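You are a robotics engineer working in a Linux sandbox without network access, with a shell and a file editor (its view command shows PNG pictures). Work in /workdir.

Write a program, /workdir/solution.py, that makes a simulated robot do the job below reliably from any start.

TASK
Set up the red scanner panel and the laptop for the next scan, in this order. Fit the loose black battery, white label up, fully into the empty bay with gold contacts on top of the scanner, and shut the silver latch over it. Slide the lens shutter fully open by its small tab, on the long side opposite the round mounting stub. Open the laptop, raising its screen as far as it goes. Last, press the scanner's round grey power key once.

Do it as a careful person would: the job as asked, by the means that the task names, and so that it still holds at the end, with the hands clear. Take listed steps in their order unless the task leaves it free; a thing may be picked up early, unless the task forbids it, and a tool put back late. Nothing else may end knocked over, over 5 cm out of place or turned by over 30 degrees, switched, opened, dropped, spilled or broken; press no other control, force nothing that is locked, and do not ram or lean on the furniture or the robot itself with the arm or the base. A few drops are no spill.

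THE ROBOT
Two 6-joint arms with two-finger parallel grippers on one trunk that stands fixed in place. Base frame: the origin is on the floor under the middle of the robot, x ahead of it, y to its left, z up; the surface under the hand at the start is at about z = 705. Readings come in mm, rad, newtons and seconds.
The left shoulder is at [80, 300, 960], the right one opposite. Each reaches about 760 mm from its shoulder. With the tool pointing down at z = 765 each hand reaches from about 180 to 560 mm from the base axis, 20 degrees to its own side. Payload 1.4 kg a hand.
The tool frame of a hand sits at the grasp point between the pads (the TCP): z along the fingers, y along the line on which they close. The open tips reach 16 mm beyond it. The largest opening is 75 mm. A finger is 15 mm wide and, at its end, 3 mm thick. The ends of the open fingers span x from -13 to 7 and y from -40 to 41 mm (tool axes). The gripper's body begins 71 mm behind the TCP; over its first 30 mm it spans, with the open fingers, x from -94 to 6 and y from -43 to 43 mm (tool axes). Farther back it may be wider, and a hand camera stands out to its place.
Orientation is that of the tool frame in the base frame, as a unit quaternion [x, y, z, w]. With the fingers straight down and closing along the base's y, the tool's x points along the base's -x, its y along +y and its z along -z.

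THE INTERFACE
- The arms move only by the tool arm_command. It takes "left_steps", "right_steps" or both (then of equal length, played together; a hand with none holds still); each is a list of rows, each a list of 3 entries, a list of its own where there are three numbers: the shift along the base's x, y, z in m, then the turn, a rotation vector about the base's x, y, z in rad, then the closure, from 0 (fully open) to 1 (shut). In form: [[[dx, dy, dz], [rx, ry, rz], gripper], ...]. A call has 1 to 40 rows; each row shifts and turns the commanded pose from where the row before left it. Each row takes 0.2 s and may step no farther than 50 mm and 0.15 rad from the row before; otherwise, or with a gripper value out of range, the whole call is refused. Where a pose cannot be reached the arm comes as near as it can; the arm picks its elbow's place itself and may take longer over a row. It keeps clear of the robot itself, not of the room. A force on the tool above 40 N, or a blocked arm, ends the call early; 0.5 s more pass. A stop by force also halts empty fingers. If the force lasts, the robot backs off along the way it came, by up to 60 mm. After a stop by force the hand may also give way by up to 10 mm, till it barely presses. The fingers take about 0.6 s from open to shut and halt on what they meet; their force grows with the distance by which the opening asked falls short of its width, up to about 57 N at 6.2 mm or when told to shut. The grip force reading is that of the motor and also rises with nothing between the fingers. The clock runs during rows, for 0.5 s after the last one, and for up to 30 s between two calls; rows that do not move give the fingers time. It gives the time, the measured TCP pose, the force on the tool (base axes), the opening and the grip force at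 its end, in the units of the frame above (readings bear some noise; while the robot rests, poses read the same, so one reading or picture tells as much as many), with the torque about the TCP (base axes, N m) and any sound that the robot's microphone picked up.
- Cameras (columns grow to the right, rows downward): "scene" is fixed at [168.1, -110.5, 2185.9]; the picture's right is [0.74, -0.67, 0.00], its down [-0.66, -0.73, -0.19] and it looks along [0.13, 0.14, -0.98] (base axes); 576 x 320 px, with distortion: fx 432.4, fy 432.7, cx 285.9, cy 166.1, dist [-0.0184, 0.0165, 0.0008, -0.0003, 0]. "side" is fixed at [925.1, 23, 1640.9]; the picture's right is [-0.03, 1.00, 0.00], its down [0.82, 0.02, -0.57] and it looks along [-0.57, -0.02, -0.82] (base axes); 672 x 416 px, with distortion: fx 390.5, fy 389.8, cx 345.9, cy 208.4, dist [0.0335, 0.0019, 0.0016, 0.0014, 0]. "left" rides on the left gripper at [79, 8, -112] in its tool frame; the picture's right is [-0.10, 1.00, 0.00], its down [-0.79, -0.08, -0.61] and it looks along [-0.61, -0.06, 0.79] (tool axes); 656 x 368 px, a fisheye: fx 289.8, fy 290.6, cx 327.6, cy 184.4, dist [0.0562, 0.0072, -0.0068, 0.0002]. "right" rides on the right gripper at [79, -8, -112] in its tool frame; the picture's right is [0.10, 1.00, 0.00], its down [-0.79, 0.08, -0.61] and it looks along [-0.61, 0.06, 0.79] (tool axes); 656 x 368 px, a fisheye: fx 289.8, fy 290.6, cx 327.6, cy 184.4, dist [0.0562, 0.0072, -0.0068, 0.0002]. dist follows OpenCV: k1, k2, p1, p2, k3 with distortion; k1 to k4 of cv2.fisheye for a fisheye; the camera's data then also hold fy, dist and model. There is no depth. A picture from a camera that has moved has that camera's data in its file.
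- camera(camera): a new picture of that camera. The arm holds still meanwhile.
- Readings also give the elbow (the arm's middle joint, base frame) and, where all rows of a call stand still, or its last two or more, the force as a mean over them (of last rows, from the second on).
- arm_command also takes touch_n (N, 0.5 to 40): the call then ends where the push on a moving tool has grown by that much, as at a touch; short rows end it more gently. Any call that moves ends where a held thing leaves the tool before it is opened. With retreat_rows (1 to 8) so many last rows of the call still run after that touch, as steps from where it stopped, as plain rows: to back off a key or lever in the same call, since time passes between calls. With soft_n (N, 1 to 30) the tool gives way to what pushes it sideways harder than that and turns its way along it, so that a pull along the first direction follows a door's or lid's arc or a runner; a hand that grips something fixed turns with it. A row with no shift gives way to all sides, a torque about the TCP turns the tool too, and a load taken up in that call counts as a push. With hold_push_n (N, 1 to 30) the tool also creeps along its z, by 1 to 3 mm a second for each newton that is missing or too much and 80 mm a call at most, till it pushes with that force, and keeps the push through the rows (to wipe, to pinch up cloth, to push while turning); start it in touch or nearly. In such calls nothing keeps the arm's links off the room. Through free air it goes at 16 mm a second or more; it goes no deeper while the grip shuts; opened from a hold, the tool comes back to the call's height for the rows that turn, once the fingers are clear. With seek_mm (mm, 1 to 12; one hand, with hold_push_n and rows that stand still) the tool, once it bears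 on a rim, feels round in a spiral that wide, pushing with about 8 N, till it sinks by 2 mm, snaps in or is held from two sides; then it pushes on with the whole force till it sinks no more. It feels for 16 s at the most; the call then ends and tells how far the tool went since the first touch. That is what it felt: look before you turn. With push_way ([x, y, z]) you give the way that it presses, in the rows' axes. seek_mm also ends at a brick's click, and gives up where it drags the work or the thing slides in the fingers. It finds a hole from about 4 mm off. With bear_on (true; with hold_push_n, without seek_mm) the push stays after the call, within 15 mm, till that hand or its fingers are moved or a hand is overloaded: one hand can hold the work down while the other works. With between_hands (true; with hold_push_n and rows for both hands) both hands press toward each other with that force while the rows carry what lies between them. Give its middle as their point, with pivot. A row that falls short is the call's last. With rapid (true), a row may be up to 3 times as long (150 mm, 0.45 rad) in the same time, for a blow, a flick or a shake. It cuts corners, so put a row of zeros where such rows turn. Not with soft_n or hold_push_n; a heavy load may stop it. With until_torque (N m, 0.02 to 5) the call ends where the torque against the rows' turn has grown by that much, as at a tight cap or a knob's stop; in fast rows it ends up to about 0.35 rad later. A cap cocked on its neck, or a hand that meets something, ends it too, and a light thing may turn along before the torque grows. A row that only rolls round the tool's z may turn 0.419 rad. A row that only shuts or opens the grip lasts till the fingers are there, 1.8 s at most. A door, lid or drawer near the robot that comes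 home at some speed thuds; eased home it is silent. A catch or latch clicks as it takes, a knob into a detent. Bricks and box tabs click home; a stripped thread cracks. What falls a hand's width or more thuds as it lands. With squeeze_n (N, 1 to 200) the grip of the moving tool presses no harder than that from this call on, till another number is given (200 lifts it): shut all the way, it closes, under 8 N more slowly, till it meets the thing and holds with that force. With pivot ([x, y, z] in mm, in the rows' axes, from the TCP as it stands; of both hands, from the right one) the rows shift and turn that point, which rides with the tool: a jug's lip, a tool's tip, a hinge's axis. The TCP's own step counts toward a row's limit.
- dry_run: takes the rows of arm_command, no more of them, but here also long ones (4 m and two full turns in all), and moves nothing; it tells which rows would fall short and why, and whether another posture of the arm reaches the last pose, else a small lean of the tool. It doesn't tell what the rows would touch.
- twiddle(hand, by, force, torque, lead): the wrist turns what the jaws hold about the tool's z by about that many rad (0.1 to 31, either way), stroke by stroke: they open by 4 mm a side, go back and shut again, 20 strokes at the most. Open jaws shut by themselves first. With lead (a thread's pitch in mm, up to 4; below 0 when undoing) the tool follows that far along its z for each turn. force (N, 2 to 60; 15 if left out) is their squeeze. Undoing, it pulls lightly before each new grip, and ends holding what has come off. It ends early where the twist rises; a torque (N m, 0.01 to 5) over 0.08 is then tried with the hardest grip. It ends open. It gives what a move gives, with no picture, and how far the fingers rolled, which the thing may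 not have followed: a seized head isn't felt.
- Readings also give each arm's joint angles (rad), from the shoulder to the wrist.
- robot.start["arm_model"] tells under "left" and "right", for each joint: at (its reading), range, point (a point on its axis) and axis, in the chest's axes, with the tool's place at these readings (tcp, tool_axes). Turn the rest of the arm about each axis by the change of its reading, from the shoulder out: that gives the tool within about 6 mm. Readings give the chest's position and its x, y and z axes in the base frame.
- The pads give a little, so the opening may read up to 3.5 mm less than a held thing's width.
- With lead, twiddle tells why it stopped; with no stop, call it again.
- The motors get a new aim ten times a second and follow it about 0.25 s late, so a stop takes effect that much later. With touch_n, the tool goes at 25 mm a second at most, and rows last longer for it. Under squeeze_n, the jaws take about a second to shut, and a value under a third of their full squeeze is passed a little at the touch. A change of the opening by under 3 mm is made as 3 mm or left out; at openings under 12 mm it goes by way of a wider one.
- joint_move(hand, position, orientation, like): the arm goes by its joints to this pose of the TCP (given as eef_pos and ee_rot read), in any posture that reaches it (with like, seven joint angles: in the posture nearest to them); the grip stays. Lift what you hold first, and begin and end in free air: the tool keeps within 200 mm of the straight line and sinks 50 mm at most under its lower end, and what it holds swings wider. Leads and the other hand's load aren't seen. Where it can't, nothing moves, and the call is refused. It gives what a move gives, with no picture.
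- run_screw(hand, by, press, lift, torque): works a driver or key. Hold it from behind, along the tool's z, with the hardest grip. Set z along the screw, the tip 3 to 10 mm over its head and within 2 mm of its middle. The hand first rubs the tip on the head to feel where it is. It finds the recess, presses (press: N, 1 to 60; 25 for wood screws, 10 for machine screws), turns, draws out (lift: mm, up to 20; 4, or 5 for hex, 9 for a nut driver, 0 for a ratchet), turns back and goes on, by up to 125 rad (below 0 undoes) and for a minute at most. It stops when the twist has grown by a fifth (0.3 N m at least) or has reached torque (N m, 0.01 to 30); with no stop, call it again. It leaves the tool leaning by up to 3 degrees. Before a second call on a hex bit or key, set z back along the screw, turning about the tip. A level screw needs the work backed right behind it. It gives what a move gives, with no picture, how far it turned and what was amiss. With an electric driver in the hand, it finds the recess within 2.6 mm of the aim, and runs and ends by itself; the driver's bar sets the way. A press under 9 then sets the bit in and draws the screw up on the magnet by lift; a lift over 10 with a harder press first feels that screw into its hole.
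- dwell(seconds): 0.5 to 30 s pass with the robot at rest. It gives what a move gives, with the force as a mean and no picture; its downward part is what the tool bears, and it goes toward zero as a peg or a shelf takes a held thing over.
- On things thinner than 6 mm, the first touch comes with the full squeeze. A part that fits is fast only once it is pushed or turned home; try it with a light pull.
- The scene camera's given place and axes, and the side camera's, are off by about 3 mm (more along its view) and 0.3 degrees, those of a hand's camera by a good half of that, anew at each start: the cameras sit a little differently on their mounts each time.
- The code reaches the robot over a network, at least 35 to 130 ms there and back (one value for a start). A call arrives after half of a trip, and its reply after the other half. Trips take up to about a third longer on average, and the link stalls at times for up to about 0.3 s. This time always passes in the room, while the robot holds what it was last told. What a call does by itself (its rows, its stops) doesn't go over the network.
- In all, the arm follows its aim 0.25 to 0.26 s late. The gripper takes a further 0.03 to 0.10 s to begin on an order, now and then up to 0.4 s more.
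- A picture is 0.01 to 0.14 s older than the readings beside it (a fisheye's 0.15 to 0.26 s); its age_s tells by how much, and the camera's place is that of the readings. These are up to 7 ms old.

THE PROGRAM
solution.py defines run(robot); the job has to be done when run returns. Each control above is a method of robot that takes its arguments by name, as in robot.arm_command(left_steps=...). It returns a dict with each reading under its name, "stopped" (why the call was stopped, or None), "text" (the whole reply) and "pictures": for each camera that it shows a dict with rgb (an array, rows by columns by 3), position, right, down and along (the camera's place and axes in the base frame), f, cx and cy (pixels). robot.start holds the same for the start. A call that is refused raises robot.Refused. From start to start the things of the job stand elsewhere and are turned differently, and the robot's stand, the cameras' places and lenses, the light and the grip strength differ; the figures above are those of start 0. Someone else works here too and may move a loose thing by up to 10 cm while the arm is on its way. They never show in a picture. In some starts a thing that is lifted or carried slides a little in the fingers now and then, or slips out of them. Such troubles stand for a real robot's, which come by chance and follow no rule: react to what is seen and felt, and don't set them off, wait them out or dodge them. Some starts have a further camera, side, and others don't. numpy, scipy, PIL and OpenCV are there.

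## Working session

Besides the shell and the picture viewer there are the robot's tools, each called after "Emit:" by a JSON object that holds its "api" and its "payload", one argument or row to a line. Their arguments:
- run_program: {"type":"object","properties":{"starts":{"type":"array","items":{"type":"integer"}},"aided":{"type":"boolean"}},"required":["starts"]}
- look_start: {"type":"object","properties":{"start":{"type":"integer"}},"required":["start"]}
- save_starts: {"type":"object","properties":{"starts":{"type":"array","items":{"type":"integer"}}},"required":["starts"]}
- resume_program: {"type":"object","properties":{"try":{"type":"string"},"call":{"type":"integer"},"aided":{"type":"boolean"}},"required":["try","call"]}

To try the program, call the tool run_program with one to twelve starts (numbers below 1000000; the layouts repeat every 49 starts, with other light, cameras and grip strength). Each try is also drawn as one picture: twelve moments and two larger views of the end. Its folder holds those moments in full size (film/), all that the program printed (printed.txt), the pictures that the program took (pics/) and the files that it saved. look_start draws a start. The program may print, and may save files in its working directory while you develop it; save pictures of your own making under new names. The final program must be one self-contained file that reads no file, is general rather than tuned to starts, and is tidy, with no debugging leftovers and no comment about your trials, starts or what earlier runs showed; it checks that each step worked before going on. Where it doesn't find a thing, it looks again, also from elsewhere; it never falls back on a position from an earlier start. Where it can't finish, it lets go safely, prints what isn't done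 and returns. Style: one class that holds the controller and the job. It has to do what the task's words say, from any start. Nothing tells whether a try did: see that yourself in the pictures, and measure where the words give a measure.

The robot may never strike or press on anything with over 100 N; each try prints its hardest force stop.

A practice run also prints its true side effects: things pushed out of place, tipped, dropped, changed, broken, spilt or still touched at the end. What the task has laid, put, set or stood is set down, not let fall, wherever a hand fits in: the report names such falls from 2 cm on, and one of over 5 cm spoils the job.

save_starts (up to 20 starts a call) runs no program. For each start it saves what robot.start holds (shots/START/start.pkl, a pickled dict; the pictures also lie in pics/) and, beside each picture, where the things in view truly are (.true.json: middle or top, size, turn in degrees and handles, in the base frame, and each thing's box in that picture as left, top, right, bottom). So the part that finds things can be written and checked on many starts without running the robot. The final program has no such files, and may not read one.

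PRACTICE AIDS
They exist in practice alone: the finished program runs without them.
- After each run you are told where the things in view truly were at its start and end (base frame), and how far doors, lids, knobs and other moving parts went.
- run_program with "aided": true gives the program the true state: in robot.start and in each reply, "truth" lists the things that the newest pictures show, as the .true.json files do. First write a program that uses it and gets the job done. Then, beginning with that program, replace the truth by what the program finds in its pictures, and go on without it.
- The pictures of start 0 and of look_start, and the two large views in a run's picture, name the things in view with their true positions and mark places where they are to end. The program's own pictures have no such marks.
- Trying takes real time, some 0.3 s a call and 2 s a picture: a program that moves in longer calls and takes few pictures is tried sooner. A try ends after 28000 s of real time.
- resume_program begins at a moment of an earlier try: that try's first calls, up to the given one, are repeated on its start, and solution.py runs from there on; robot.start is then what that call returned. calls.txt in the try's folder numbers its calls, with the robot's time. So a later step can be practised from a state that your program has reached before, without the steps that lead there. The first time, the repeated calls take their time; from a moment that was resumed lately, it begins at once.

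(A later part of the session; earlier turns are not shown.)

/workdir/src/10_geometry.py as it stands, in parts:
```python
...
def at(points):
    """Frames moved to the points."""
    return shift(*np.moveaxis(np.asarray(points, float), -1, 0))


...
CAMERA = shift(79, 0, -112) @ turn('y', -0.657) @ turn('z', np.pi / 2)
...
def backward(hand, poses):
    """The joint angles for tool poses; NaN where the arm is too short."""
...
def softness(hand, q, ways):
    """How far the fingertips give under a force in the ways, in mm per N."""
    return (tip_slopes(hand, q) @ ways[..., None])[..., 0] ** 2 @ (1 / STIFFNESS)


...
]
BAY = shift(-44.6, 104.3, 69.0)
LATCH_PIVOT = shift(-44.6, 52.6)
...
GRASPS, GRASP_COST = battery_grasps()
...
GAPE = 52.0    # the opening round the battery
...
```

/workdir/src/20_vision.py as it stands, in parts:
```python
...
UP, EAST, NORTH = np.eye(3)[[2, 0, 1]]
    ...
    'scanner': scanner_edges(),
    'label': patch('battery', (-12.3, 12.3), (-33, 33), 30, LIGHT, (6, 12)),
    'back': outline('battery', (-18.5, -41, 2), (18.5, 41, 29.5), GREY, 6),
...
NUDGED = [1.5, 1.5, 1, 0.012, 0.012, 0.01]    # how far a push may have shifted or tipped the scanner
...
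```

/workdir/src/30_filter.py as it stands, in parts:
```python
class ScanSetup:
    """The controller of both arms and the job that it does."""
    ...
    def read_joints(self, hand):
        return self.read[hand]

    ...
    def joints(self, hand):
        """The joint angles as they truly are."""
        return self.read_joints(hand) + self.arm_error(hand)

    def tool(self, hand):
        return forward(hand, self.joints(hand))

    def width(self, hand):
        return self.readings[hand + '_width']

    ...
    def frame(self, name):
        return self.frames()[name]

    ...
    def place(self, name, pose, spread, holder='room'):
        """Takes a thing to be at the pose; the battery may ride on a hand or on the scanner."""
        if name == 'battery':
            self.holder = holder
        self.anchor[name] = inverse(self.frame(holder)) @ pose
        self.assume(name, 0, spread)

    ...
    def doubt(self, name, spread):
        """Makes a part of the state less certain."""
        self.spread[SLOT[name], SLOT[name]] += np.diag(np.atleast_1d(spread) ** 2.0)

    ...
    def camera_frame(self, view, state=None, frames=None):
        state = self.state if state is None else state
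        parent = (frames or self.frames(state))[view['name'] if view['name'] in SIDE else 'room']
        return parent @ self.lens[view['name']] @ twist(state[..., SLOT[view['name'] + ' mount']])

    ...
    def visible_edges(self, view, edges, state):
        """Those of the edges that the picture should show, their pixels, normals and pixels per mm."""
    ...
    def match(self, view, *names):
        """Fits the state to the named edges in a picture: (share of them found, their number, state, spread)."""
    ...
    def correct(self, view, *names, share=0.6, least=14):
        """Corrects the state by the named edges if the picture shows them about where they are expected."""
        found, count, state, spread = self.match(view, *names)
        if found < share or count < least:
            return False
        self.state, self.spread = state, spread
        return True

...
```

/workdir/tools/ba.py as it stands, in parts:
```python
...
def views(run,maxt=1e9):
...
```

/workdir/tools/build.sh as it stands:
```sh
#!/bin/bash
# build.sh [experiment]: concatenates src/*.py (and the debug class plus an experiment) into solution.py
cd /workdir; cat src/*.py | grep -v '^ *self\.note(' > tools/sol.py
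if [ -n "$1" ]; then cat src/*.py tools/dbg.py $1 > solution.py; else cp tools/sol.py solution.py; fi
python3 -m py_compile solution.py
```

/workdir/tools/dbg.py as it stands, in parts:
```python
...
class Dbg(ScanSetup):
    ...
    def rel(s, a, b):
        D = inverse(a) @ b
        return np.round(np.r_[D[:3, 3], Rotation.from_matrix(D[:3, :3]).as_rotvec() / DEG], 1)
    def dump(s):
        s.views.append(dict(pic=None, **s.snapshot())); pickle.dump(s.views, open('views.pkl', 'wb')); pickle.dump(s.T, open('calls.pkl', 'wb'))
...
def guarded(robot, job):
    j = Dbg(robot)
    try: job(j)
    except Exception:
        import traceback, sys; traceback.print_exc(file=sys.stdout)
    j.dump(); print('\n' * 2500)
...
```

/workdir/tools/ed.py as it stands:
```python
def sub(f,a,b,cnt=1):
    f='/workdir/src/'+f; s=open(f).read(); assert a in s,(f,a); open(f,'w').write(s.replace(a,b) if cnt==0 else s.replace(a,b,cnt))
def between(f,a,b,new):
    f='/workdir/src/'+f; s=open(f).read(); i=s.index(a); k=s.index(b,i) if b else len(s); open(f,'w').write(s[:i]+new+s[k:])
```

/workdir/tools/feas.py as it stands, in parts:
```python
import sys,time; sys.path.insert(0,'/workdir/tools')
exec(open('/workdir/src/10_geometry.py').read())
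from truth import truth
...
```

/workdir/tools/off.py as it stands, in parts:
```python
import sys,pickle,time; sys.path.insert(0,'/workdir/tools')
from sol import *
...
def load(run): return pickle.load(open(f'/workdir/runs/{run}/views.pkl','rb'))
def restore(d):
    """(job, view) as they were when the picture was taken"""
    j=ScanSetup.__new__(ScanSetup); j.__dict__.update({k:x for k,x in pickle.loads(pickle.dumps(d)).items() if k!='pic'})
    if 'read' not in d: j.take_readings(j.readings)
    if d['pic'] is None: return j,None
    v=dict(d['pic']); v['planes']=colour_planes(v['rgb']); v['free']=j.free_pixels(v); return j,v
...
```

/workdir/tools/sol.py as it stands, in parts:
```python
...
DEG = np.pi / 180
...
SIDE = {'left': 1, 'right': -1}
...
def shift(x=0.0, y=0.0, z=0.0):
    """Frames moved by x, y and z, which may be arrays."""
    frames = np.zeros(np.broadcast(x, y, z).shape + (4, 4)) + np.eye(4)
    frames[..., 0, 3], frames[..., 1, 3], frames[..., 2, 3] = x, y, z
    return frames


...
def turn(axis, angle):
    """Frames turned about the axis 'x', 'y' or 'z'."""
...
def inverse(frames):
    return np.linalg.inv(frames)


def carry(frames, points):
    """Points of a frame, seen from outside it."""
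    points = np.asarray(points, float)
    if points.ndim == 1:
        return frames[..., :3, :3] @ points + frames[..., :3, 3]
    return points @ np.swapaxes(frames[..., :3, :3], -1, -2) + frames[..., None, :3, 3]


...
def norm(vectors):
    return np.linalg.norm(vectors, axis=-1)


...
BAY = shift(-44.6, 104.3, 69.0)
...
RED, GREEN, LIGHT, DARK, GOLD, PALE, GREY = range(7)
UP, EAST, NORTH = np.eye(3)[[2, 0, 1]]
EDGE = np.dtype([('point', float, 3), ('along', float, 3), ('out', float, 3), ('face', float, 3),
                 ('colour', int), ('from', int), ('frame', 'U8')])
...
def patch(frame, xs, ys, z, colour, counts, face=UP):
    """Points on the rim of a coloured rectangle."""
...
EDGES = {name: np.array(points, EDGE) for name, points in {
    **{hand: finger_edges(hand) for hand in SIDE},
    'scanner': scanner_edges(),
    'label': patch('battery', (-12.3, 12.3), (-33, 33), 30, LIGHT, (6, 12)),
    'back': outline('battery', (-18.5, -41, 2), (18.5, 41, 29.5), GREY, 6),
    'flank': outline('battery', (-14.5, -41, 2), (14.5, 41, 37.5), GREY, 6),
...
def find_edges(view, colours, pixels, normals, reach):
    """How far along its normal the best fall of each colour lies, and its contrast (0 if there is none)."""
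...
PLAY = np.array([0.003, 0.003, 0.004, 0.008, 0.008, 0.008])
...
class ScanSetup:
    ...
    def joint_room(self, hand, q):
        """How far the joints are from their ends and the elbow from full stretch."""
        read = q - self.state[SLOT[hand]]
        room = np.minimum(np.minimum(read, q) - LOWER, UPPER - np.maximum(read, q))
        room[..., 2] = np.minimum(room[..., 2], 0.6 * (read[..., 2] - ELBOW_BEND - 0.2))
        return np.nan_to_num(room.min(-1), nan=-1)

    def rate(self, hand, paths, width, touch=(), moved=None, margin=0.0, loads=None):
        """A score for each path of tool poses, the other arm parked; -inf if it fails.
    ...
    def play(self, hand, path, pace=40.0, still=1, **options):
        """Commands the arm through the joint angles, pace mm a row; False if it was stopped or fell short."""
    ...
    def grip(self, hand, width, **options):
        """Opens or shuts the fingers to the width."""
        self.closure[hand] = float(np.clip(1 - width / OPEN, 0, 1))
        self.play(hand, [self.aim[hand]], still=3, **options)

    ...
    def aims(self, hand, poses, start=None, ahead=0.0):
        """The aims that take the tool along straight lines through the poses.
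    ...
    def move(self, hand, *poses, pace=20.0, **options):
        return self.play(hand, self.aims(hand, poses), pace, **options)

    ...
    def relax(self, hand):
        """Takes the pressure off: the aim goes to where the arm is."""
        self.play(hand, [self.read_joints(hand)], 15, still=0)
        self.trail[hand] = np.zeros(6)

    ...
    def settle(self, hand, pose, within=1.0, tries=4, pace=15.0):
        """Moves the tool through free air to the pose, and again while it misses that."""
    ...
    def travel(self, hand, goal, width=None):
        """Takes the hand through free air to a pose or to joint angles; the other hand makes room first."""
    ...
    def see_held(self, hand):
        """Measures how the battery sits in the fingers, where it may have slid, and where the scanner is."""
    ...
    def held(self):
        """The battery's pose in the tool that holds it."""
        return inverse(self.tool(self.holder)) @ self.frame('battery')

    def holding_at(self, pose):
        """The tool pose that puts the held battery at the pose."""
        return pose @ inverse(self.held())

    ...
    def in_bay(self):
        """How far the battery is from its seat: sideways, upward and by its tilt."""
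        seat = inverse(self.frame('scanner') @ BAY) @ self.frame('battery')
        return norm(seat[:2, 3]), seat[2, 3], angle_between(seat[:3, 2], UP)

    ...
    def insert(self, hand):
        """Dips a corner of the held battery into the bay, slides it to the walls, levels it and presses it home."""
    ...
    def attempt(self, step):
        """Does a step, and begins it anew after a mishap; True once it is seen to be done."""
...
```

```bash
cd /workdir && for s in 333 407 265 255 436 399; do echo == $s; grep -E '^(T .* -- |SUM|side|Trace|  File|[A-Za-z]*Error)' runs/062_start$s/printed.txt; done
```

```text
== 333
side -1 [ 9.7 14.5] eye [-41.  76. 267.] soft [7.5 4.6 4. ]
T B [0. 0. 0.] -- [3.2 -3.8 10.8 -4.1 -7.1] [-4.1 2.8 8.0 -3.6 -6.7] [-3.9 1.8 5.3 -2.6 -0.2] [-2.6 2.8 3.2 -1.1 -0.3] [-1.5 -1.6 3.6 -1.7 -0.2] [-1.3 -1.9 5.0 -1.7 0.0]
T F [-1.3  0.9  0.4] -- [1.5 -3.3 10.8 -4.2 -7.0] [-4.1 4.9 8.4 -4.1 -7.5] [-4.1 4.2 3.8 -0.7 -0.5] [-1.7 0.2 3.5 -1.4 -0.3] [-1.5 0.0 4.7 -1.1 0.3]
T F [-0.5  0.6  0.4] -- [3.3 -3.5 11.4 -4.3 -7.0] [-4.1 6.0 9.4 -4.0 -7.4] [-4.1 4.1 5.5 -1.4 -0.3] [-1.7 -3.5 5.6 -2.1 -0.0] [-1.7 -3.6 6.4 -2.3 0.1]
T B [-0.5  0.6  0.4] -- [1.3 -5.5 12.0 -5.0 -6.9] [-3.2 3.0 10.5 -4.3 -7.1] [-3.2 2.6 7.2 -2.9 0.4] [-2.3 5.1 4.6 -0.6 0.2] [-0.9 1.5 5.0 -1.2 0.1] [-2.0 3.1 5.2 -1.1 0.2]
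T F [0.3 0.  0.5] -- [4.8 -4.4 10.1 -4.1 -7.3] [-4.6 6.2 8.6 -3.8 -6.9] [-4.8 5.2 4.4 -0.7 0.0] [-2.2 0.0 4.1 -1.3 0.1] [-2.3 0.5 3.3 -0.3 0.8]
T B [0.3 0.  0.5] -- [2.2 -3.5 9.9 -4.0 -6.6] [-4.8 4.5 9.0 -3.4 -7.3] [-4.9 4.0 6.1 -1.9 -0.0] [-3.8 6.2 3.7 -0.2 -0.1] [-2.6 0.8 4.0 -0.7 -0.0] [-2.5 0.5 3.7 -0.4 0.6]
T C [0.3 0.  0.5] -- [2.6 -4.1 9.4 -4.2 -7.0] [-0.6 4.1 8.6 -3.8 -7.1] [-4.5 4.3 9.5 -3.7 -6.8] [-3.8 3.4 4.3 -0.8 0.1] [-2.2 -0.5 4.5 -1.5 0.2] [-2.9 0.4 3.3 -1.2 0.8]
SUM F .XXX
SUM B X.XX
SUM C ...X
== 407
side -1 [15.6 17.8] eye [-51.  72. 268.] soft [7.6 3.5 2.8]
T B [0. 0. 0.] -- [3.2 -4.7 9.9 -4.3 -6.3] [-5.6 -0.0 7.1 -4.7 -6.0] [-4.3 -0.7 3.0 -2.8 1.3] [-0.3 3.0 1.5 -0.5 0.8] [-1.0 -0.7 1.3 -1.1 0.9] [0.4 0.2 3.3 -1.0 0.7]
T C [0. 0. 0.] -- [1.7 -5.8 10.5 -4.8 -6.6] [2.2 -2.0 10.4 -4.6 -7.6] [-2.9 -5.8 10.1 -5.1 -7.4] [-0.9 -5.0 9.2 -2.4 -0.5] [0.9 -5.8 9.0 -2.6 -0.3] [3.0 -3.4 11.7 -2.4 -0.5]
T B [-1.3  0.9  0.4] -- [1.8 -4.1 11.1 -5.0 -6.9] [-5.5 0.3 8.7 -4.9 -6.1] [-4.8 -1.0 5.1 -3.6 1.3] [-1.6 2.9 4.1 -1.2 1.0] [-1.4 -2.8 3.8 -2.3 1.1] [0.1 -2.0 5.6 -1.6 1.2]
T C [-1.3  0.9  0.4] -- [2.3 -4.5 11.5 -4.8 -7.2] [2.9 1.0 11.3 -4.4 -8.2] [-6.5 -2.5 10.1 -5.5 -6.5] [-3.8 -1.8 4.2 -1.7 0.9] [-2.1 -2.6 3.7 -2.1 1.2] [-0.2 -1.2 5.7 -1.7 1.6]
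T F [-0.5  0.6  0.4] -- [2.5 -5.2 11.7 -5.0 -7.1] [-5.4 1.3 10.2 -5.0 -6.8] [-3.5 -0.5 4.7 -2.1 1.0] [-2.5 -2.6 4.1 -2.5 1.3] [-0.6 -0.7 6.0 -2.1 1.8]
T B [-0.5  0.6  0.4] -- [3.1 -5.1 11.4 -4.9 -7.2] [-5.1 -1.9 10.5 -5.6 -6.6] [-3.8 -3.1 6.8 -4.1 0.9] [-1.3 0.2 5.0 -1.4 0.5] [-2.5 -4.3 4.8 -2.5 0.7] [-1.1 -2.7 6.7 -2.6 1.4]
T C [-0.5  0.6  0.4] -- [2.8 -4.6 10.9 -4.7 -6.9] [3.8 0.8 10.8 -4.0 -7.9] [-7.4 -4.2 10.7 -5.6 -6.3] [-4.4 -3.7 5.4 -2.6 1.1] [-2.9 -4.1 4.9 -2.7 1.4] [-1.3 -3.0 6.7 -2.9 1.9]
T B [0.3 0.  0.5] -- [4.1 -5.0 10.1 -4.7 -7.1] [-2.8 -2.2 9.9 -5.6 -6.5] [-5.8 -2.7 6.7 -4.0 1.5] [-3.7 -1.0 6.3 -2.3 1.5] [-3.8 -6.1 5.7 -4.2 1.8] [-1.9 -4.1 7.4 -4.2 2.1]
T C [0.3 0.  0.5] -- [4.2 -5.8 13.6 -5.8 -7.0] [5.3 -2.4 13.5 -5.7 -7.6] [-0.5 -6.8 13.6 -6.4 -7.6] [-0.9 -5.5 10.9 -3.3 -0.2] [0.5 -6.0 10.7 -4.0 -0.3] [3.0 -3.7 9.8 -3.5 -0.6]
SUM F ..X.
SUM B XXXX
SUM C XXXX
== 265
side -1 [15.9 19.4] eye [-51.  41. 264.] soft [8.4 4.1 2.1]
T F [-0.5  0.6  0.4] -- [3.2 -2.4 5.9 -3.9 -7.1] [-5.7 16.7 2.0 -0.8 -6.5] [-5.4 14.3 2.5 2.5 0.4] [-3.9 0.7 0.6 -0.4 0.2] [-1.3 10.2 9.9 15.9 0.5]
T B [-0.5  0.6  0.4] -- [4.1 -2.1 7.2 -3.9 -7.3] [-3.9 1.2 6.0 -3.4 -6.5] [-4.2 3.8 4.0 -1.3 0.8] [-2.5 7.5 1.4 1.1 0.1] [-1.4 -0.4 1.9 -0.5 -0.0] [-1.2 4.5 5.5 6.5 -0.3]
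T C [-0.5  0.6  0.4] -- [5.1 -3.0 6.0 -3.8 -7.3] [1.7 11.8 5.5 -1.7 -7.6] [-4.8 13.3 6.2 -1.5 -6.4] [-4.2 11.9 3.4 2.0 0.5] [-2.2 0.7 1.6 -0.5 0.1] [-1.3 0.8 4.7 -2.2 0.0]
T F [0.3 0.  0.5] -- [5.0 -5.1 10.3 -4.3 -7.0] [-5.2 7.3 6.8 -2.9 -6.4] [-5.4 5.4 7.0 0.2 0.7] [-3.5 -1.7 5.6 -1.4 0.3] [-1.6 0.0 6.6 -1.2 0.3]
T B [0.3 0.  0.5] -- [4.0 -5.3 10.8 -4.4 -7.0] [-5.3 1.1 8.1 -3.8 -6.2] [-5.7 0.2 8.0 -2.7 0.9] [-3.3 0.3 6.8 -1.4 0.1] [-3.6 -9.2 6.1 -3.2 0.3] [-1.3 1.5 11.8 14.8 0.1]
SUM F ..XX
SUM B ..XX
SUM C ..X.
== 255
side -1 [15.9 19.4] eye [-52. 193. 234.] soft [7.4 6.4 1.8]
SUM F ....
SUM B ....
SUM C ....
== 436
side -1 [15.9 19.4] eye [-55.  48. 257.] soft [8.3 4.6 2.7]
T B [0.3 0.  0.5] -- [4.7 -5.0 9.5 -4.6 -7.3] [-4.2 0.9 7.9 -4.9 -6.2] [-4.7 0.6 4.1 -2.5 0.6] [-1.6 4.1 2.7 -1.0 0.6] [-2.7 -1.6 3.3 -2.1 0.8] [-1.6 0.2 3.3 -1.8 0.8]
T C [0.3 0.  0.5] -- [4.8 -5.2 9.5 -4.7 -7.1] [5.2 3.8 8.3 -3.7 -8.1] [-5.8 -0.1 7.5 -4.5 -6.4] [-4.4 -0.6 3.2 -1.3 0.9] [-2.6 -1.6 3.5 -1.5 1.0] [-2.0 0.2 3.3 -1.7 1.6]
SUM F ....
SUM B ...X
SUM C ...X
== 399
side -1 [15.9 19.4] eye [-49. 178. 249.] soft [6.6 7.3 2.8]
T B [-1.3  0.9  0.4] -- [3.4 -3.0 8.9 -4.1 -7.2] [-32.4 37.5 6.3 3.7 -0.7] [-23.8 28.0 5.6 3.6 4.6] [-6.8 40.9 7.4 8.0 2.0] [-0.9 7.4 1.2 1.7 -0.1] [0.7 8.2 1.5 4.7 -0.6]
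SUM F ....
SUM B .X..
SUM C ....
```

```bash
cd /workdir && cat > /tmp/a.py <<'E'
import pickle,sys,re
for s in (333,407,265,436):
    run='062_start%d'%s
    V=pickle.load(open(f'/workdir/runs/{run}/views.pkl','rb'))
    L=open(f'/workdir/runs/{run}/printed.txt').read().split('\n')
    print(run); last=None; heard=''
    for l in L:
        m=re.match(r'  see (\d+)',l)
        if m: last=int(m[1])
        if l.startswith('  HEARD'): heard+=l.split()[-1]+' '
        if l.startswith('T '):
            d=V[last]; T=d['truth']; sc,b=T['red scanner panel'],T['battery pack']
            S=shift(*sc['centre'][:2],705)@turn('z',sc['yaw']*DEG)
            c=carry(inverse(S@BAY),np.array(b['centre']))-[0,0,15]
            j=ScanSetup.__new__(ScanSetup); j.__dict__.update({k:x for k,x in V[last+1].items() if k!='pic'})
            tip=carry(inverse(j.frame('battery'))@j.tool(j.holder),[0,0,16])
            print(l[:3],'OK' if ' OK ' in l else '--',heard,'| true',c.round(1),'tilt',b['tilt'],'yaw',b['yaw']-sc['yaw'],'est',l[l.rindex('['):],'tip',tip.round(1), 'pitch %.0f'%(np.arcsin(-(inverse(j.frame('battery'))@j.tool(j.holder))[2,0])/DEG)); heard=''
E
tools/py < /tmp/a.py
```

```text
062_start333
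T F OK snap  | true [0.2 1.4 0. ] tilt 1 yaw 0.0 est [-1.1 2.6 3.2 1.6 0.1] tip [-0.1 -7.7 18.6] pitch -24
T B -- pop  | true [-1.5 -3.5  3. ] tilt 4 yaw 1.0 est [-1.3 -1.9 5.0 -1.7 0.0] tip [-0.1 -7.8 18.7] pitch -24
T C OK snap  | true [1.  0.2 0. ] tilt 0 yaw 0.0 est [-0.8 1.8 1.9 1.8 0.1] tip [-0.  -8.1 18.9] pitch -27
T F -- pop  | true [-2.  -1.4  3. ] tilt 4 yaw 1.0 est [-1.5 0.0 4.7 -1.1 0.3] tip [ 0.  -8.2 19.2] pitch -28
T B OK snap  | true [ 0.   3.3 19. ] tilt 10 yaw 1.0 est [-2.1 2.8 1.9 -0.7 0.4] tip [ 0.  -8.2 19.3] pitch -28
T C OK pop snap  | true [-1.4  1.6 17. ] tilt 9 yaw 0.0 est [-2.1 2.7 2.3 -1.1 0.4] tip [ 0.1 -8.4 19.2] pitch -29
T F -- pop  | true [-0.5 -3.7  3. ] tilt 4 yaw 0.0 est [-1.7 -3.6 6.4 -2.3 0.1] tip [ 0.3 -8.5 19.3] pitch -31
T B --  | true [-0.2  2.3  3. ] tilt 3 yaw 0.0 est [-2.0 3.1 5.2 -1.1 0.2] tip [ 0.4 -8.5 19.2] pitch -31
T C OK snap  | true [ 3.4  4.7 15. ] tilt 11 yaw 0.0 est [-3.2 1.8 2.6 -1.3 0.8] tip [ 0.4 -8.5 19.3] pitch -31
T F -- pop snap  | true [-0.6  0.4  1. ] tilt 2 yaw 0.0 est [-2.3 0.5 3.3 -0.3 0.8] tip [ 0.5 -8.9 19.4] pitch -34
T B -- pop  | true [-2.4 -0.4  1. ] tilt 3 yaw 1.0 est [-2.5 0.5 3.7 -0.4 0.6] tip [ 0.6 -8.9 19.4] pitch -34
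T C --  | true [-1.5 -0.6  1. ] tilt 3 yaw 1.0 est [-2.9 0.4 3.3 -1.2 0.8] tip [ 0.7 -9.1 19.5] pitch -35
062_start407
T F OK snap  | true [ 1.7 -0.8  1. ] tilt 1 yaw 0.0 est [0.2 1.2 0.8 1.3 0.2] tip [-0.1 -5.8 15.8] pitch -25
T B -- pop  | true [ 1.7 -0.8  3. ] tilt 4 yaw 0.0 est [0.4 0.2 3.3 -1.0 0.7] tip [-0.1 -6.  16. ] pitch -26
T C --  | true [ 3.1 -4.5 10. ] tilt 6 yaw 0.0 est [3.0 -3.4 11.7 -2.4 -0.5] tip [-0.1 -6.  16. ] pitch -27
T F OK snap  | true [ 0.6  2.  19. ] tilt 10 yaw 0.0 est [-2.6 -0.6 2.1 -1.1 1.0] tip [-0. -6. 16.] pitch -27
T B -- pop  | true [ 0.5 -3.4  3. ] tilt 4 yaw 1.0 est [0.1 -2.0 5.6 -1.6 1.2] tip [ 0.  -6.4 16. ] pitch -30
T C --  | true [-0.8 -2.8  3. ] tilt 4 yaw 2.0 est [-0.2 -1.2 5.7 -1.7 1.6] tip [ 0.1 -6.5 16.1] pitch -31
T F --  | true [-0.8 -2.8  3. ] tilt 4 yaw 2.0 est [-0.6 -0.7 6.0 -2.1 1.8] tip [ 0.3 -6.6 16. ] pitch -32
T B --  | true [-1.4 -4.1  4. ] tilt 4 yaw 1.0 est [-1.1 -2.7 6.7 -2.6 1.4] tip [ 0.5 -6.7 16.1] pitch -32
T C --  | true [-0.1 -4.7  4. ] tilt 4 yaw 2.0 est [-1.3 -3.0 6.7 -2.9 1.9] tip [ 0.6 -6.7 16.1] pitch -32
T F OK snap  | true [-0.9  0.3 15. ] tilt 11 yaw 1.0 est [-3.2 -1.2 3.7 -1.9 1.8] tip [ 0.7 -6.7 16.1] pitch -32
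T B -- pop  | true [-0.2 -4.6  4. ] tilt 4 yaw 2.0 est [-1.9 -4.1 7.4 -4.2 2.1] tip [ 0.8 -6.9 16.1] pitch -33
T C --  | true [ 3.9 -4.2  6. ] tilt 6 yaw 0.0 est [3.0 -3.7 9.8 -3.5 -0.6] tip [ 0.6 -7.1 20.2] pitch -34
062_start265
T F OK snap  | true [1. 1. 0.] tilt 0 yaw 0.0 est [-0.7 2.0 1.3 1.8 0.1] tip [-0.  -1.5 13. ] pitch -12
T B OK pop snap  | true [1. 1. 0.] tilt 0 yaw -1.0 est [-0.8 2.0 1.4 1.9 0.2] tip [ 0.  -1.6 13.1] pitch -14
T C OK pop snap  | true [1. 1. 0.] tilt 0 yaw 0.0 est [-0.6 2.0 1.3 1.9 -0.2] tip [-0.  -1.8 13.1] pitch -16
T F OK pop snap  | true [ 0.2  2.9 19. ] tilt 9 yaw 1.0 est [-1.2 0.7 0.8 -0.1 -0.5] tip [-0.  -1.8 13.3] pitch -16
T B OK pop snap  | true [ 0.7  4.2 17. ] tilt 8 yaw 0.0 est [-1.4 -0.1 1.4 -0.1 -0.2] tip [-0.1 -1.9 13.2] pitch -18
T C OK pop snap pop  | true [ 2.6  5.  18. ] tilt 8 yaw 0.0 est [-3.1 0.2 0.3 -0.2 -0.5] tip [-0.2 -2.  13.1] pitch -20
T F -- snap pop  | true [-0.1  6.   8. ] tilt 14 yaw -1.0 est [-1.3 10.2 9.9 15.9 0.5] tip [-0.2 -2.2 13.2] pitch -22
T B --  | true [0.2 2.9 3. ] tilt 6 yaw -1.0 est [-1.2 4.5 5.5 6.5 -0.3] tip [-0.2 -1.9 12.6] pitch -21
T C --  | true [-0.1  6.   7. ] tilt 13 yaw -1.0 est [-1.3 0.8 4.7 -2.2 0.0] tip [-0.2  3.  17.9] pitch -4
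T F --  | true [-0.1  6.   8. ] tilt 15 yaw 0.0 est [-1.6 0.0 6.6 -1.2 0.3] tip [-0.2  3.5 17.2] pitch -3
T B --  | true [-0.1 -1.6  8. ] tilt 13 yaw -1.0 est [-1.3 1.5 11.8 14.8 0.1] tip [-0.3 -2.2 13. ] pitch -22
T C OK snap  | true [ 3.7  2.2 19. ] tilt 9 yaw 1.0 est [-0.7 0.3 0.8 -0.0 -0.2] tip [-0.3 -2.2 13.3] pitch -22
062_start436
T F OK snap  | true [0.1 0.7 1. ] tilt 1 yaw 1.0 est [0.0 2.2 1.1 1.1 0.2] tip [-0.1 -3.6 23.9] pitch -17
T B OK pop snap  | true [0.1 0.7 0. ] tilt 0 yaw 1.0 est [-0.8 2.1 1.5 1.8 0.7] tip [-0.1 -3.7 24. ] pitch -21
T C OK pop snap  | true [1. 1. 0.] tilt 0 yaw 0.0 est [-1.0 2.3 1.7 2.3 1.1] tip [-0.1 -3.8 24.3] pitch -24
T F OK pop snap  | true [ 1.9  1.4 18. ] tilt 10 yaw 0.0 est [-1.7 -0.3 1.5 -0.9 0.9] tip [-0.1 -3.8 24.4] pitch -25
T B OK pop snap  | true [ 0.7  4.2 17. ] tilt 8 yaw 0.0 est [-1.5 1.1 2.0 -1.0 0.8] tip [-0.  -4.  24.3] pitch -28
T C OK pop snap  | true [ 0.6  1.9 19. ] tilt 8 yaw 0.0 est [-3.5 0.1 2.3 -1.0 1.3] tip [ 0.  -4.2 24.3] pitch -30
T F OK pop snap  | true [ 4.3  3.5 18. ] tilt 9 yaw 0.0 est [-2.0 1.2 2.4 -1.3 1.3] tip [ 0.  -4.3 24.4] pitch -31
T B OK pop snap  | true [ 1.9  1.4 16. ] tilt 8 yaw 0.0 est [-2.0 -0.4 3.7 -1.7 1.0] tip [ 0.1 -4.5 24.5] pitch -33
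T C OK pop snap pop  | true [ 1.1  3.3 16. ] tilt 8 yaw 1.0 est [-1.8 -0.6 4.0 -1.3 0.6] tip [ 0.1 -4.6 24.4] pitch -33
T F OK snap pop snap  | true [ 3.7  2.2 12. ] tilt 9 yaw 1.0 est [-3.1 -1.2 5.2 -2.8 1.5] tip [ 0.1 -4.8 27.1] pitch -34
T B -- pop  | true [1.3 0.1 1. ] tilt 3 yaw 1.0 est [-1.6 0.2 3.3 -1.8 0.8] tip [-0.  -4.7 28.3] pitch -34
T C --  | true [1.3 0.1 1. ] tilt 3 yaw 1.0 est [-2.0 0.2 3.3 -1.7 1.6] tip [-0.  -4.7 28.3] pitch -35
```

```bash
cd /workdir && tools/build.sh && cat > /tmp/a.py <<'E'
import pickle,sys,glob,os
cases=[]
for p in sorted(glob.glob('/workdir/runs/0[56][0-9]_*/views.pkl')):
    run=p.split('/')[-2]
    if run[:3] not in ('057','059','060','061','062'): continue
    V=pickle.load(open(p,'rb')); n=0
    for i,d in enumerate(V[:-1]):
        if d.get('holder') not in SIDE or d['pic'] is None: continue
        T=d['truth']
        if 'battery pack' not in T: continue
        s,b=T['red scanner panel'],T['battery pack']
        S=shift(*s['centre'][:2],705)@turn('z',s['yaw']*DEG)
        c=carry(inverse(S@BAY),np.array(b['centre']))-[0,0,15]
        if not (norm(c[:2])<3 and c[2]<0.5 and b['tilt']==0): continue
        n+=1
        if n<3: cases.append((run,i,d,c))
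pickle.dump(cases,open('/tmp/seated.pkl','wb'))
for run,i,d,c in cases:
    j,v=restore(d); hand=j.holder
    j.doubt('battery',[0.1,5,5,0.15,0.002,0.002]); j.correct(v,'label',share=0.8); j.doubt(hand+' play',PLAY); j.correct(v,'scanner','latch')
    D=inverse(j.frame('scanner')@BAY)@j.frame('battery')
    e,px,nn,sc=j.visible_edges(v,EDGES['label'],j.state); off,cc=find_edges(v,e['colour'],px,nn,np.full(len(e),2.5))
    res=[np.mean((off/sc)[(e['out']@w>0.9)&(cc>0.03)]) for w in (EAST,-EAST,NORTH,-NORTH)]
    print(run,i,'eye',carry(inverse(j.frame('battery')),j.camera_frame(v)[:3,3]).round(),'true',c.round(1),'est',D[:3,3].round(1),(Rotation.from_matrix(D[:3,:3]).as_rotvec()/DEG).round(1),'res',np.round(res,2))
E
tools/py < /tmp/a.py
```

```text
057_start262 26 eye [ -8.  80. 145.] true [0.1 0.6 0. ] est [-0.4 -1.4 -1.2] [-1.3 -0.1  0.3] res [-0.02 -0.13  0.01  0.01]
057_start265 23 eye [  8. -55. 156.] true [1. 1. 0.] est [-0.7  2.2  0.3] [ 2.2 -0.1 -0. ] res [-0.01 -0.02  0.02  0.01]
057_start302 51 eye [ -9.  75. 146.] true [-0.3  1.3  0. ] est [-0.3 -2.4 -1.5] [-1.6 -0.4 -0.1] res [-0.03 -0.02  0.02  0.02]
057_start333 22 eye [ 10.  78. 144.] true [0.2 1.4 0. ] est [-0.4 -1.8 -1.6] [-1.4 -0.4  0.3] res [-0.03 -0.05  0.01  0.01]
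057_start369 20 eye [  7. -59. 155.] true [-0.8  0.3  0. ] est [-0.8  1.8  1.5] [ 1.4 -0.  -0.1] res [-0.   -0.04  0.02  0.01]
057_start375 19 eye [  -6. -116.  106.] true [-1.1  0.6  0. ] est [ 0.   3.3 -0.2] [ 1.1 -0.5 -0.4] res [-0.01 -0.01  0.01  0.  ]
057_start393 20 eye [ -9.  79. 145.] true [-0.5 -0.3  0. ] est [-0.2 -0.9 -0.7] [-1.7 -0.2  0.4] res [-0.02 -0.03  0.01  0.01]
057_start407 42 eye [  8. -80. 141.] true [0.  0.7 0. ] est [-0.5  1.9  0.1] [ 1.2 -0.5  0.1] res [-0.01 -0.02  0.01 -0.01]
057_start415 15 eye [ -8. -52. 156.] true [-0.6  0.3  0. ] est [-1.   1.9 -0.3] [2.1 0.4 0. ] res [-0.03 -0.03  0.02  0.01]
057_start427 15 eye [ -8. -24. 162.] true [-0.1  0.7  0. ] est [-0.5  2.2  0.6] [2.7 0.2 0.7] res [-0.07 -0.05  0.04  0.04]
057_start436 19 eye [ -8. -51. 156.] true [-0.9  0.3  0. ] est [-0.5  2.3  0.5] [ 2. -0.  1.] res [-0.03 -0.04  0.03  0.02]
059_start407 17 eye [ -8. -18. 164.] true [0.  0.7 0. ] est [-0.3  2.6  0.5] [ 3.  -0.1  0.6] res [-0.1  -0.09  0.06  0.05]
060_start255 21 eye [  9.  90. 130.] true [-0.4  0.7  0. ] est [-0.6 -0.4  0.5] [-0.8 -0.4 -0.2] res [-0.03 -0.01  0.01  0.02]
060_start265 19 eye [  8. -53. 155.] true [1. 1. 0.] est [-0.7  2.2 -0.1] [ 2.1 -0.1  0.2] res [-0.03 -0.05  0.04  0.02]
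060_start265 50 eye [  8. -54. 158.] true [0.1 0.7 0. ] est [-0.7  2.3 -0.3] [ 2.2 -0.3 -0. ] res [-0.04 -0.03  0.03  0.01]
060_start302 15 eye [ -9.  77. 145.] true [-0.3  1.3  0. ] est [-0.3 -2.  -1.2] [-1.  -0.4 -0.1] res [-0.03 -0.02  0.01  0.02]
060_start302 17 eye [ -8.  75. 147.] true [-1.3  1.1  0. ] est [-0.2 -2.  -1.2] [-1.4 -0.5 -0.4] res [-0.02 -0.01  0.01  0.02]
060_start333 19 eye [-10. -24. 164.] true [0.  0.4 0. ] est [-0.8  2.6  2.9] [3.2 0.5 0.2] res [-0.05 -0.06  0.04  0.05]
060_start375 19 eye [  -5. -114.  110.] true [-1.1  0.6  0. ] est [-0.5  2.7  0.2] [ 1.   0.  -0.1] res [-0.01 -0.02  0.01  0.  ]
060_start375 21 eye [  -5. -114.  110.] true [-1.1  0.6  0. ] est [-0.4  2.6  0.2] [0.9 0.  0.6] res [-0.01 -0.01  0.01 -0.  ]
060_start399 19 eye [  8.  79. 141.] true [0.6 1.1 0. ] est [-0.6 -1.6 -0.7] [-1.4 -0.1 -0.1] res [-0.01 -0.02  0.    0.04]
060_start399 21 eye [  8.  77. 142.] true [0.6 1.1 0. ] est [-0.3 -1.6 -0.6] [-1.2 -0.4  0.1] res [-0.   -0.03  0.01  0.02]
060_start415 19 eye [ -9. -50. 156.] true [-0.6  0.3  0. ] est [-0.7  2.2  0.9] [1.9 0.5 0.1] res [-0.03 -0.03  0.02  0.01]
061_start407 24 eye [ -8.  -4. 170.] true [0.  0.7 0. ] est [-0.5  1.5  1.5] [ 0.3  0.  -0.1] res [-0.2  -0.2   0.14  0.13]
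062_start255 20 eye [  9.  96. 124.] true [0.6 0.7 0. ] est [-0.7 -0.5  0.5] [ 0.2 -0.2 -0.2] res [-0.07  0.03  0.57  0.31]
062_start255 24 eye [  9.  93. 127.] true [0.6 0.7 0. ] est [-0.7 -1.9 -0.2] [-0.6 -0.2  0.2] res [-0.04 -0.03  0.01  0.02]
062_start265 20 eye [  7. -52. 155.] true [1. 1. 0.] est [-0.7  2.1  1.2] [ 2.   0.1 -0.1] res [-0.05 -0.01  0.01  0.  ]
062_start265 22 eye [  8. -48. 156.] true [1. 1. 0.] est [-0.8  2.1  1.3] [ 2.   0.2 -0.2] res [-0.05 -0.03  0.03  0.02]
062_start333 19 eye [-11. -19. 170.] true [1.  0.2 0. ] est [-0.8  2.1  1.8] [2.5 0.1 0.1] res [-0.1  -0.07  0.07  0.06]
062_start399 21 eye [  7.  79. 143.] true [0.7 0.1 0. ] est [-0.6 -1.8 -0.9] [-1.2  0.   0. ] res [-0.03 -0.02  0.01  0.01]
062_start436 17 eye [ -8. -31. 170.] true [0.1 0.7 0. ] est [-0.8  2.3  1.3] [2.3 0.7 0.6] res [-0.07 -0.05  0.05  0.03]
062_start436 19 eye [ -8. -21. 172.] true [1. 1. 0.] est [-1.   2.8  1.5] [3.3 1.1 0.7] res [-0.01 -0.06  0.02  0.04]
```

```bash
cd /workdir && cat > /tmp/a.py <<'E'
import pickle
cases=[(restore(d),c) for run,i,d,c in pickle.load(open('/tmp/seated.pkl','rb'))]
for hx,hy,z in ((12.3,33,30),(12.05,33,30),(11.95,33,30),(12.0,32.8,30),(12.1,33.2,30),(12.05,33,30.6)):
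    EDGES['label']=np.array(patch('battery', (-hx, hx), (-hy, hy), z, LIGHT, (6, 12)),EDGE); R=[]
    for (j0,v),c in cases:
        j=pickle.loads(pickle.dumps(j0)); hand=j.holder
        j.doubt('battery',[0.1,5,5,0.15,0.002,0.002]); j.correct(v,'label',share=0.8); j.doubt(hand+' play',PLAY); j.correct(v,'scanner','latch')
        D=inverse(j.frame('scanner')@BAY)@j.frame('battery')
        R.append([carry(inverse(j.frame('battery')),j.camera_frame(v)[:3,3])[1],*D[:3,3],Rotation.from_matrix(D[:3,:3]).as_rotvec()[0]/DEG])
    R=np.array(R); print(hx,hy,z)
    for name,m in (('+',R[:,0]>20),('0',(R[:,0]<20)&(R[:,0]>-35)),('-',R[:,0]<=-35)): print('   ',name,m.sum(),R[m,1:].mean(0).round(2),R[m,1:].std(0).round(2))
E
tools/py < /tmp/a.py
```

```text
12.3 33 30
    + 12 [-0.45 -1.52 -0.73 -1.11] [0.17 0.59 0.67 0.5 ]
    0 7 [-0.66  2.3   1.44  2.49] [0.22 0.41 0.75 0.94]
    - 13 [-0.61  2.27  0.41  1.69] [0.23 0.39 0.6  0.47]
12.05 33 30
    + 12 [-0.48  0.56  1.3   0.15] [0.12 0.54 0.52 0.18]
    0 6 [-0.61  0.82  3.01 -0.53] [0.22 0.24 0.97 0.18]
    - 14 [-0.63  0.32  2.55 -0.12] [0.22 0.3  0.77 0.3 ]
11.95 33 30
    + 12 [-0.5   1.37  2.13  0.69] [0.1  0.54 0.48 0.15]
    0 5 [-0.57  0.2   3.36 -1.86] [0.24 0.31 0.66 0.18]
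    - 15 [-0.64 -0.42  3.56 -0.91] [0.22 0.37 1.02 0.55]
12.0 32.8 30
    + 12 [-0.49  0.85  1.73  0.  ] [0.11 0.56 0.5  0.18]
    0 6 [-0.64  0.84  3.63 -0.19] [0.22 0.24 0.94 0.17]
    - 14 [-0.63  0.12  3.04  0.07] [0.22 0.35 0.85 0.25]
12.1 33.2 30
    + 12 [-0.47  0.27  0.86  0.3 ] [0.14 0.53 0.57 0.17]
    0 6 [-0.58  0.81  2.38 -0.87] [0.22 0.21 1.   0.16]
    - 14 [-0.61  0.55  2.01 -0.31] [0.22 0.27 0.7  0.36]
12.05 33 30.6
    + 12 [-0.48  0.4   0.6   0.15] [0.14 0.56 0.48 0.18]
    0 6 [-0.61  0.82  2.41 -0.53] [0.22 0.23 0.97 0.16]
    - 14 [-0.61  0.34  1.87 -0.12] [0.22 0.29 0.75 0.3 ]
```

```bash
cd /workdir && cat > /tmp/a.py <<'E'
import pickle
for f in ('seated','cases'):
  cases=[(restore(d),c) for run,i,d,c in pickle.load(open('/tmp/%s.pkl'%f,'rb'))]
  for hx,hy,z in ((12.3,33,30),(12.15,33.2,30.5),(12.22,33.4,30.5),(12.22,33.4,30)):
    EDGES['label']=np.array(patch('battery', (-hx, hx), (-hy, hy), z, LIGHT, (6, 12)),EDGE); R=[]
    for (j0,v),c in cases:
        j=pickle.loads(pickle.dumps(j0)); hand=j.holder
        j.doubt('battery',[0.1,2,3,0.04,0.002,0.002]); j.correct(v,'label',share=0.8); j.doubt(hand+' play',PLAY); j.correct(v,'scanner','latch')
        D=inverse(j.frame('scanner')@BAY)@j.frame('battery')
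        R.append([carry(inverse(j.frame('battery')),j.camera_frame(v)[:3,3])[1],*(carry(D,[0,0,15])-[0,0,15]-c),Rotation.from_matrix(D[:3,:3]).as_rotvec()[0]/DEG])
    R=np.array(R); print(f,hx,hy,z)
    for name,m in (('+',R[:,0]>20),('0',(R[:,0]<20)&(R[:,0]>-35)),('-',R[:,0]<=-35)): print('   ',name,m.sum(),R[m,1:].mean(0).round(2),R[m,1:].std(0).round(2))
E
tools/py < /tmp/a.py
```

```text
seated 12.3 33 30
    + 12 [-0.58 -2.   -0.67 -1.14] [0.69 0.9  0.66 0.32]
    0 7 [-0.85  0.91  1.6   1.9 ] [0.55 0.21 0.77 0.65]
    - 13 [-0.45  1.14  0.46  1.62] [0.95 0.57 0.6  0.43]
seated 12.15 33.2 30.5
    + 12 [-0.58 -1.05 -0.1   0.02] [0.65 0.9  0.61 0.2 ]
    0 6 [-0.87  0.53  1.57 -0.4 ] [0.59 0.21 0.94 0.25]
    - 14 [-0.46  0.32  1.03  0.1 ] [0.89 0.37 0.62 0.26]
seated 12.22 33.4 30.5
    + 12 [-0.59 -1.45 -0.65  0.07] [0.68 0.89 0.64 0.2 ]
    0 6 [-0.84  0.65  0.81 -0.49] [0.59 0.2  0.94 0.23]
    - 14 [-0.47  0.68  0.41  0.02] [0.91 0.43 0.57 0.29]
seated 12.22 33.4 30
    + 12 [-0.58 -1.49 -0.17  0.07] [0.68 0.89 0.64 0.2 ]
    0 6 [-0.84  0.66  1.3  -0.46] [0.59 0.21 0.94 0.22]
    - 14 [-0.47  0.69  0.9   0.04] [0.9  0.43 0.57 0.29]
cases 12.3 33 30
    + 12 [-0.38 -1.36 -0.77 -0.18] [0.86 1.7  1.12 4.18]
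    0 11 [-0.67  1.04  1.93  0.77] [0.52 0.79 1.23 4.21]
    - 14 [-0.56  1.18  0.66 -0.48] [0.89 0.4  1.13 3.74]
cases 12.15 33.2 30.5
    + 12 [-0.44 -0.42 -0.18  0.96] [0.84 1.67 1.07 4.14]
    0 9 [-0.64  0.61  1.55 -0.87] [0.59 0.83 1.13 4.13]
    - 16 [-0.65  0.41  1.57 -2.5 ] [0.85 0.36 1.39 3.5 ]
cases 12.22 33.4 30.5
    + 12 [-0.39 -0.85 -0.75  1.02] [0.86 1.67 1.09 4.15]
    0 9 [-0.51  0.73  0.8  -0.94] [0.58 0.8  1.13 4.1 ]
    - 16 [-0.57  0.72  0.94 -2.57] [0.84 0.34 1.35 3.5 ]
cases 12.22 33.4 30
    + 12 [-0.44 -0.88 -0.26  1.01] [0.85 1.68 1.1  4.14]
    0 9 [-0.58  0.75  1.28 -0.92] [0.59 0.82 1.13 4.12]
    - 16 [-0.61  0.75  1.42 -2.56] [0.84 0.35 1.35 3.5 ]
```

```bash
cd /workdir && cat > /tmp/e.py <<'E'
import sys; sys.path.insert(0,'/workdir/tools')
from ed import *
sub('20_vision.py',"patch('battery', (-12.3, 12.3), (-33, 33), 30, LIGHT, (6, 12))","patch('battery', (-12.2, 12.2), (-33.3, 33.3), 30.5, LIGHT, (6, 12))")
sub('10_geometry.py',"BAY = shift(-44.6, 104.3, 69.0)","BAY = shift(-45.1, 104.8, 69.0)")
E
python3 /tmp/e.py; cat > exp/e27.py <<'E'
def run(robot): guarded(robot, job)
def dip2(side, inward, height, pitch, roll):
    corner = np.array([19 * side, 42, 0])
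    tilt = turn('x', -pitch * DEG) @ turn('y', DEG * side * roll)
    return BAY @ at(corner + [-side * inward, -inward, height]) @ tilt @ at(-corner)
class Over(Exception): pass
SEQ = {
 'G': (5, 9, 2.5, 3.5, [(4, 3.5), (3, 2.5), (1, 1.5)]),
 'F': (4, 7, 1.5, 2.5, [(4.5, 5), (3, 3.5), (0, 0)]),
 'H': (6, 10, 1.5, 3.5, [(4, 4.5), (3, 3.5), (1, 2.5)]),
}
def trials(j, hand):
    rng = np.random.default_rng(1); R = {}
    off = np.eye(4); index = np.argmin(norm((GRASPS - inverse(j.held()))[:, :3].reshape(-1, 12) * np.tile([60, 60, 60, 1], 3)))
    tool = lambda *d: j.holding_at(j.frame('scanner') @ off @ dip2(*d))
    j.travel(hand, shift(z=45) @ tool(1, 0, 0, 0, 0)); j.see_held(hand)
    paths = np.array([[tool(side, 0, 12, 5, 9), tool(side, 0, 5, 5, 9)] for side in (1, -1)])
    scores = np.maximum(j.rate(hand, paths, j.width(hand), ('rim', 'strip', 'post', 'bar')), j.joint_room(hand, backward(hand, paths)).min(1) - 9)
    side = (1, -1)[scores.argmax()]
    S = j.frame('scanner')[:3, :3]
    print('side', side, scores.round(1), 'eye', carry(inverse(j.frame('scanner')), carry(j.tool(hand), CAMERA[:3, 3])).round(), 'soft', softness(hand, j.joints(hand), S.T).round(1))
    pos = lambda: '[' + ' '.join('%.1f' % v for v in j.rel(j.frame('scanner') @ BAY, j.frame('battery'))[:5]) + ']'
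    try:
      for r in range(3):
        off = shift(*rng.normal(0, 1.0, 3) * (r > 0))
        for name, (p, q, h, tol, forces) in SEQ.items():
            j.settle(hand, tool(side, 0, 15, p, q), 2, 2); j.see_held(hand)
            j.settle(hand, tool(side, 4, 11, p, q), 1.5, 3)
            j.heard, sag = '', j.aim[hand] - j.read_joints(hand)
            start, ahead = tool(side, 4, h, p, q), 0
            j.settle(hand, start, tol, 2, pace=6); log = pos()
            for dip, force in zip(((-2, h, p, q), (-1, -2, 0, 0), (0, -8, 0, 0)), forces):
                goal, give = tool(side, *dip), j.give(hand, S[:, :2] @ np.multiply(force, [side, 1]))
                j.play(hand, j.aims(hand, [goal], start, give - ahead), 8, still=0); start, ahead = goal, give
                log += ' ' + pos()
            for force in (8, 8):
                if 'snap' not in j.heard and j.in_bay()[1] < 6: j.play(hand, [j.aim[hand] + j.give(hand, -force * UP)], 8)
            ok = 'snap' in j.heard
            j.relax(hand); j.doubt('scanner', NUDGED); j.see_held(hand)
            R[name] = R.get(name, '') + ('.' if ok else 'X')
            print('T', name, off[:3, 3].round(1), 'OK' if ok else '--', log, pos())
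            if ok:
                j.grip(hand, GAPE); j.settle(hand, j.frame('scanner') @ BAY @ GRASPS[index], 1.5, 3); sag = j.aim[hand] - j.read_joints(hand); j.grip(hand, 0)
                j.place('battery', j.frame('scanner') @ BAY, [1, 2, 2, 0.03, 0.01, 0.01], hand)
            else: j.play(hand, [j.read_joints(hand) + sag], 10, still=0)
            j.heard = ''
            for _ in range(5):
                j.move(hand, shift(z=14) @ j.tool(hand), pace=8)
                if j.in_bay()[1] > 8 and (not ok or 'pop' in j.heard): break
            j.doubt('scanner', NUDGED)
    finally:
        for k, v in R.items(): print('SUM', k, v)
    raise Over
def job(j):
    Dbg.insert = trials
    j.attempt(j.survey)
    try: j.attempt(j.fit_battery)
    except Over: pass
E
tools/build.sh exp/e27.py && echo ok
```

```text
ok
```

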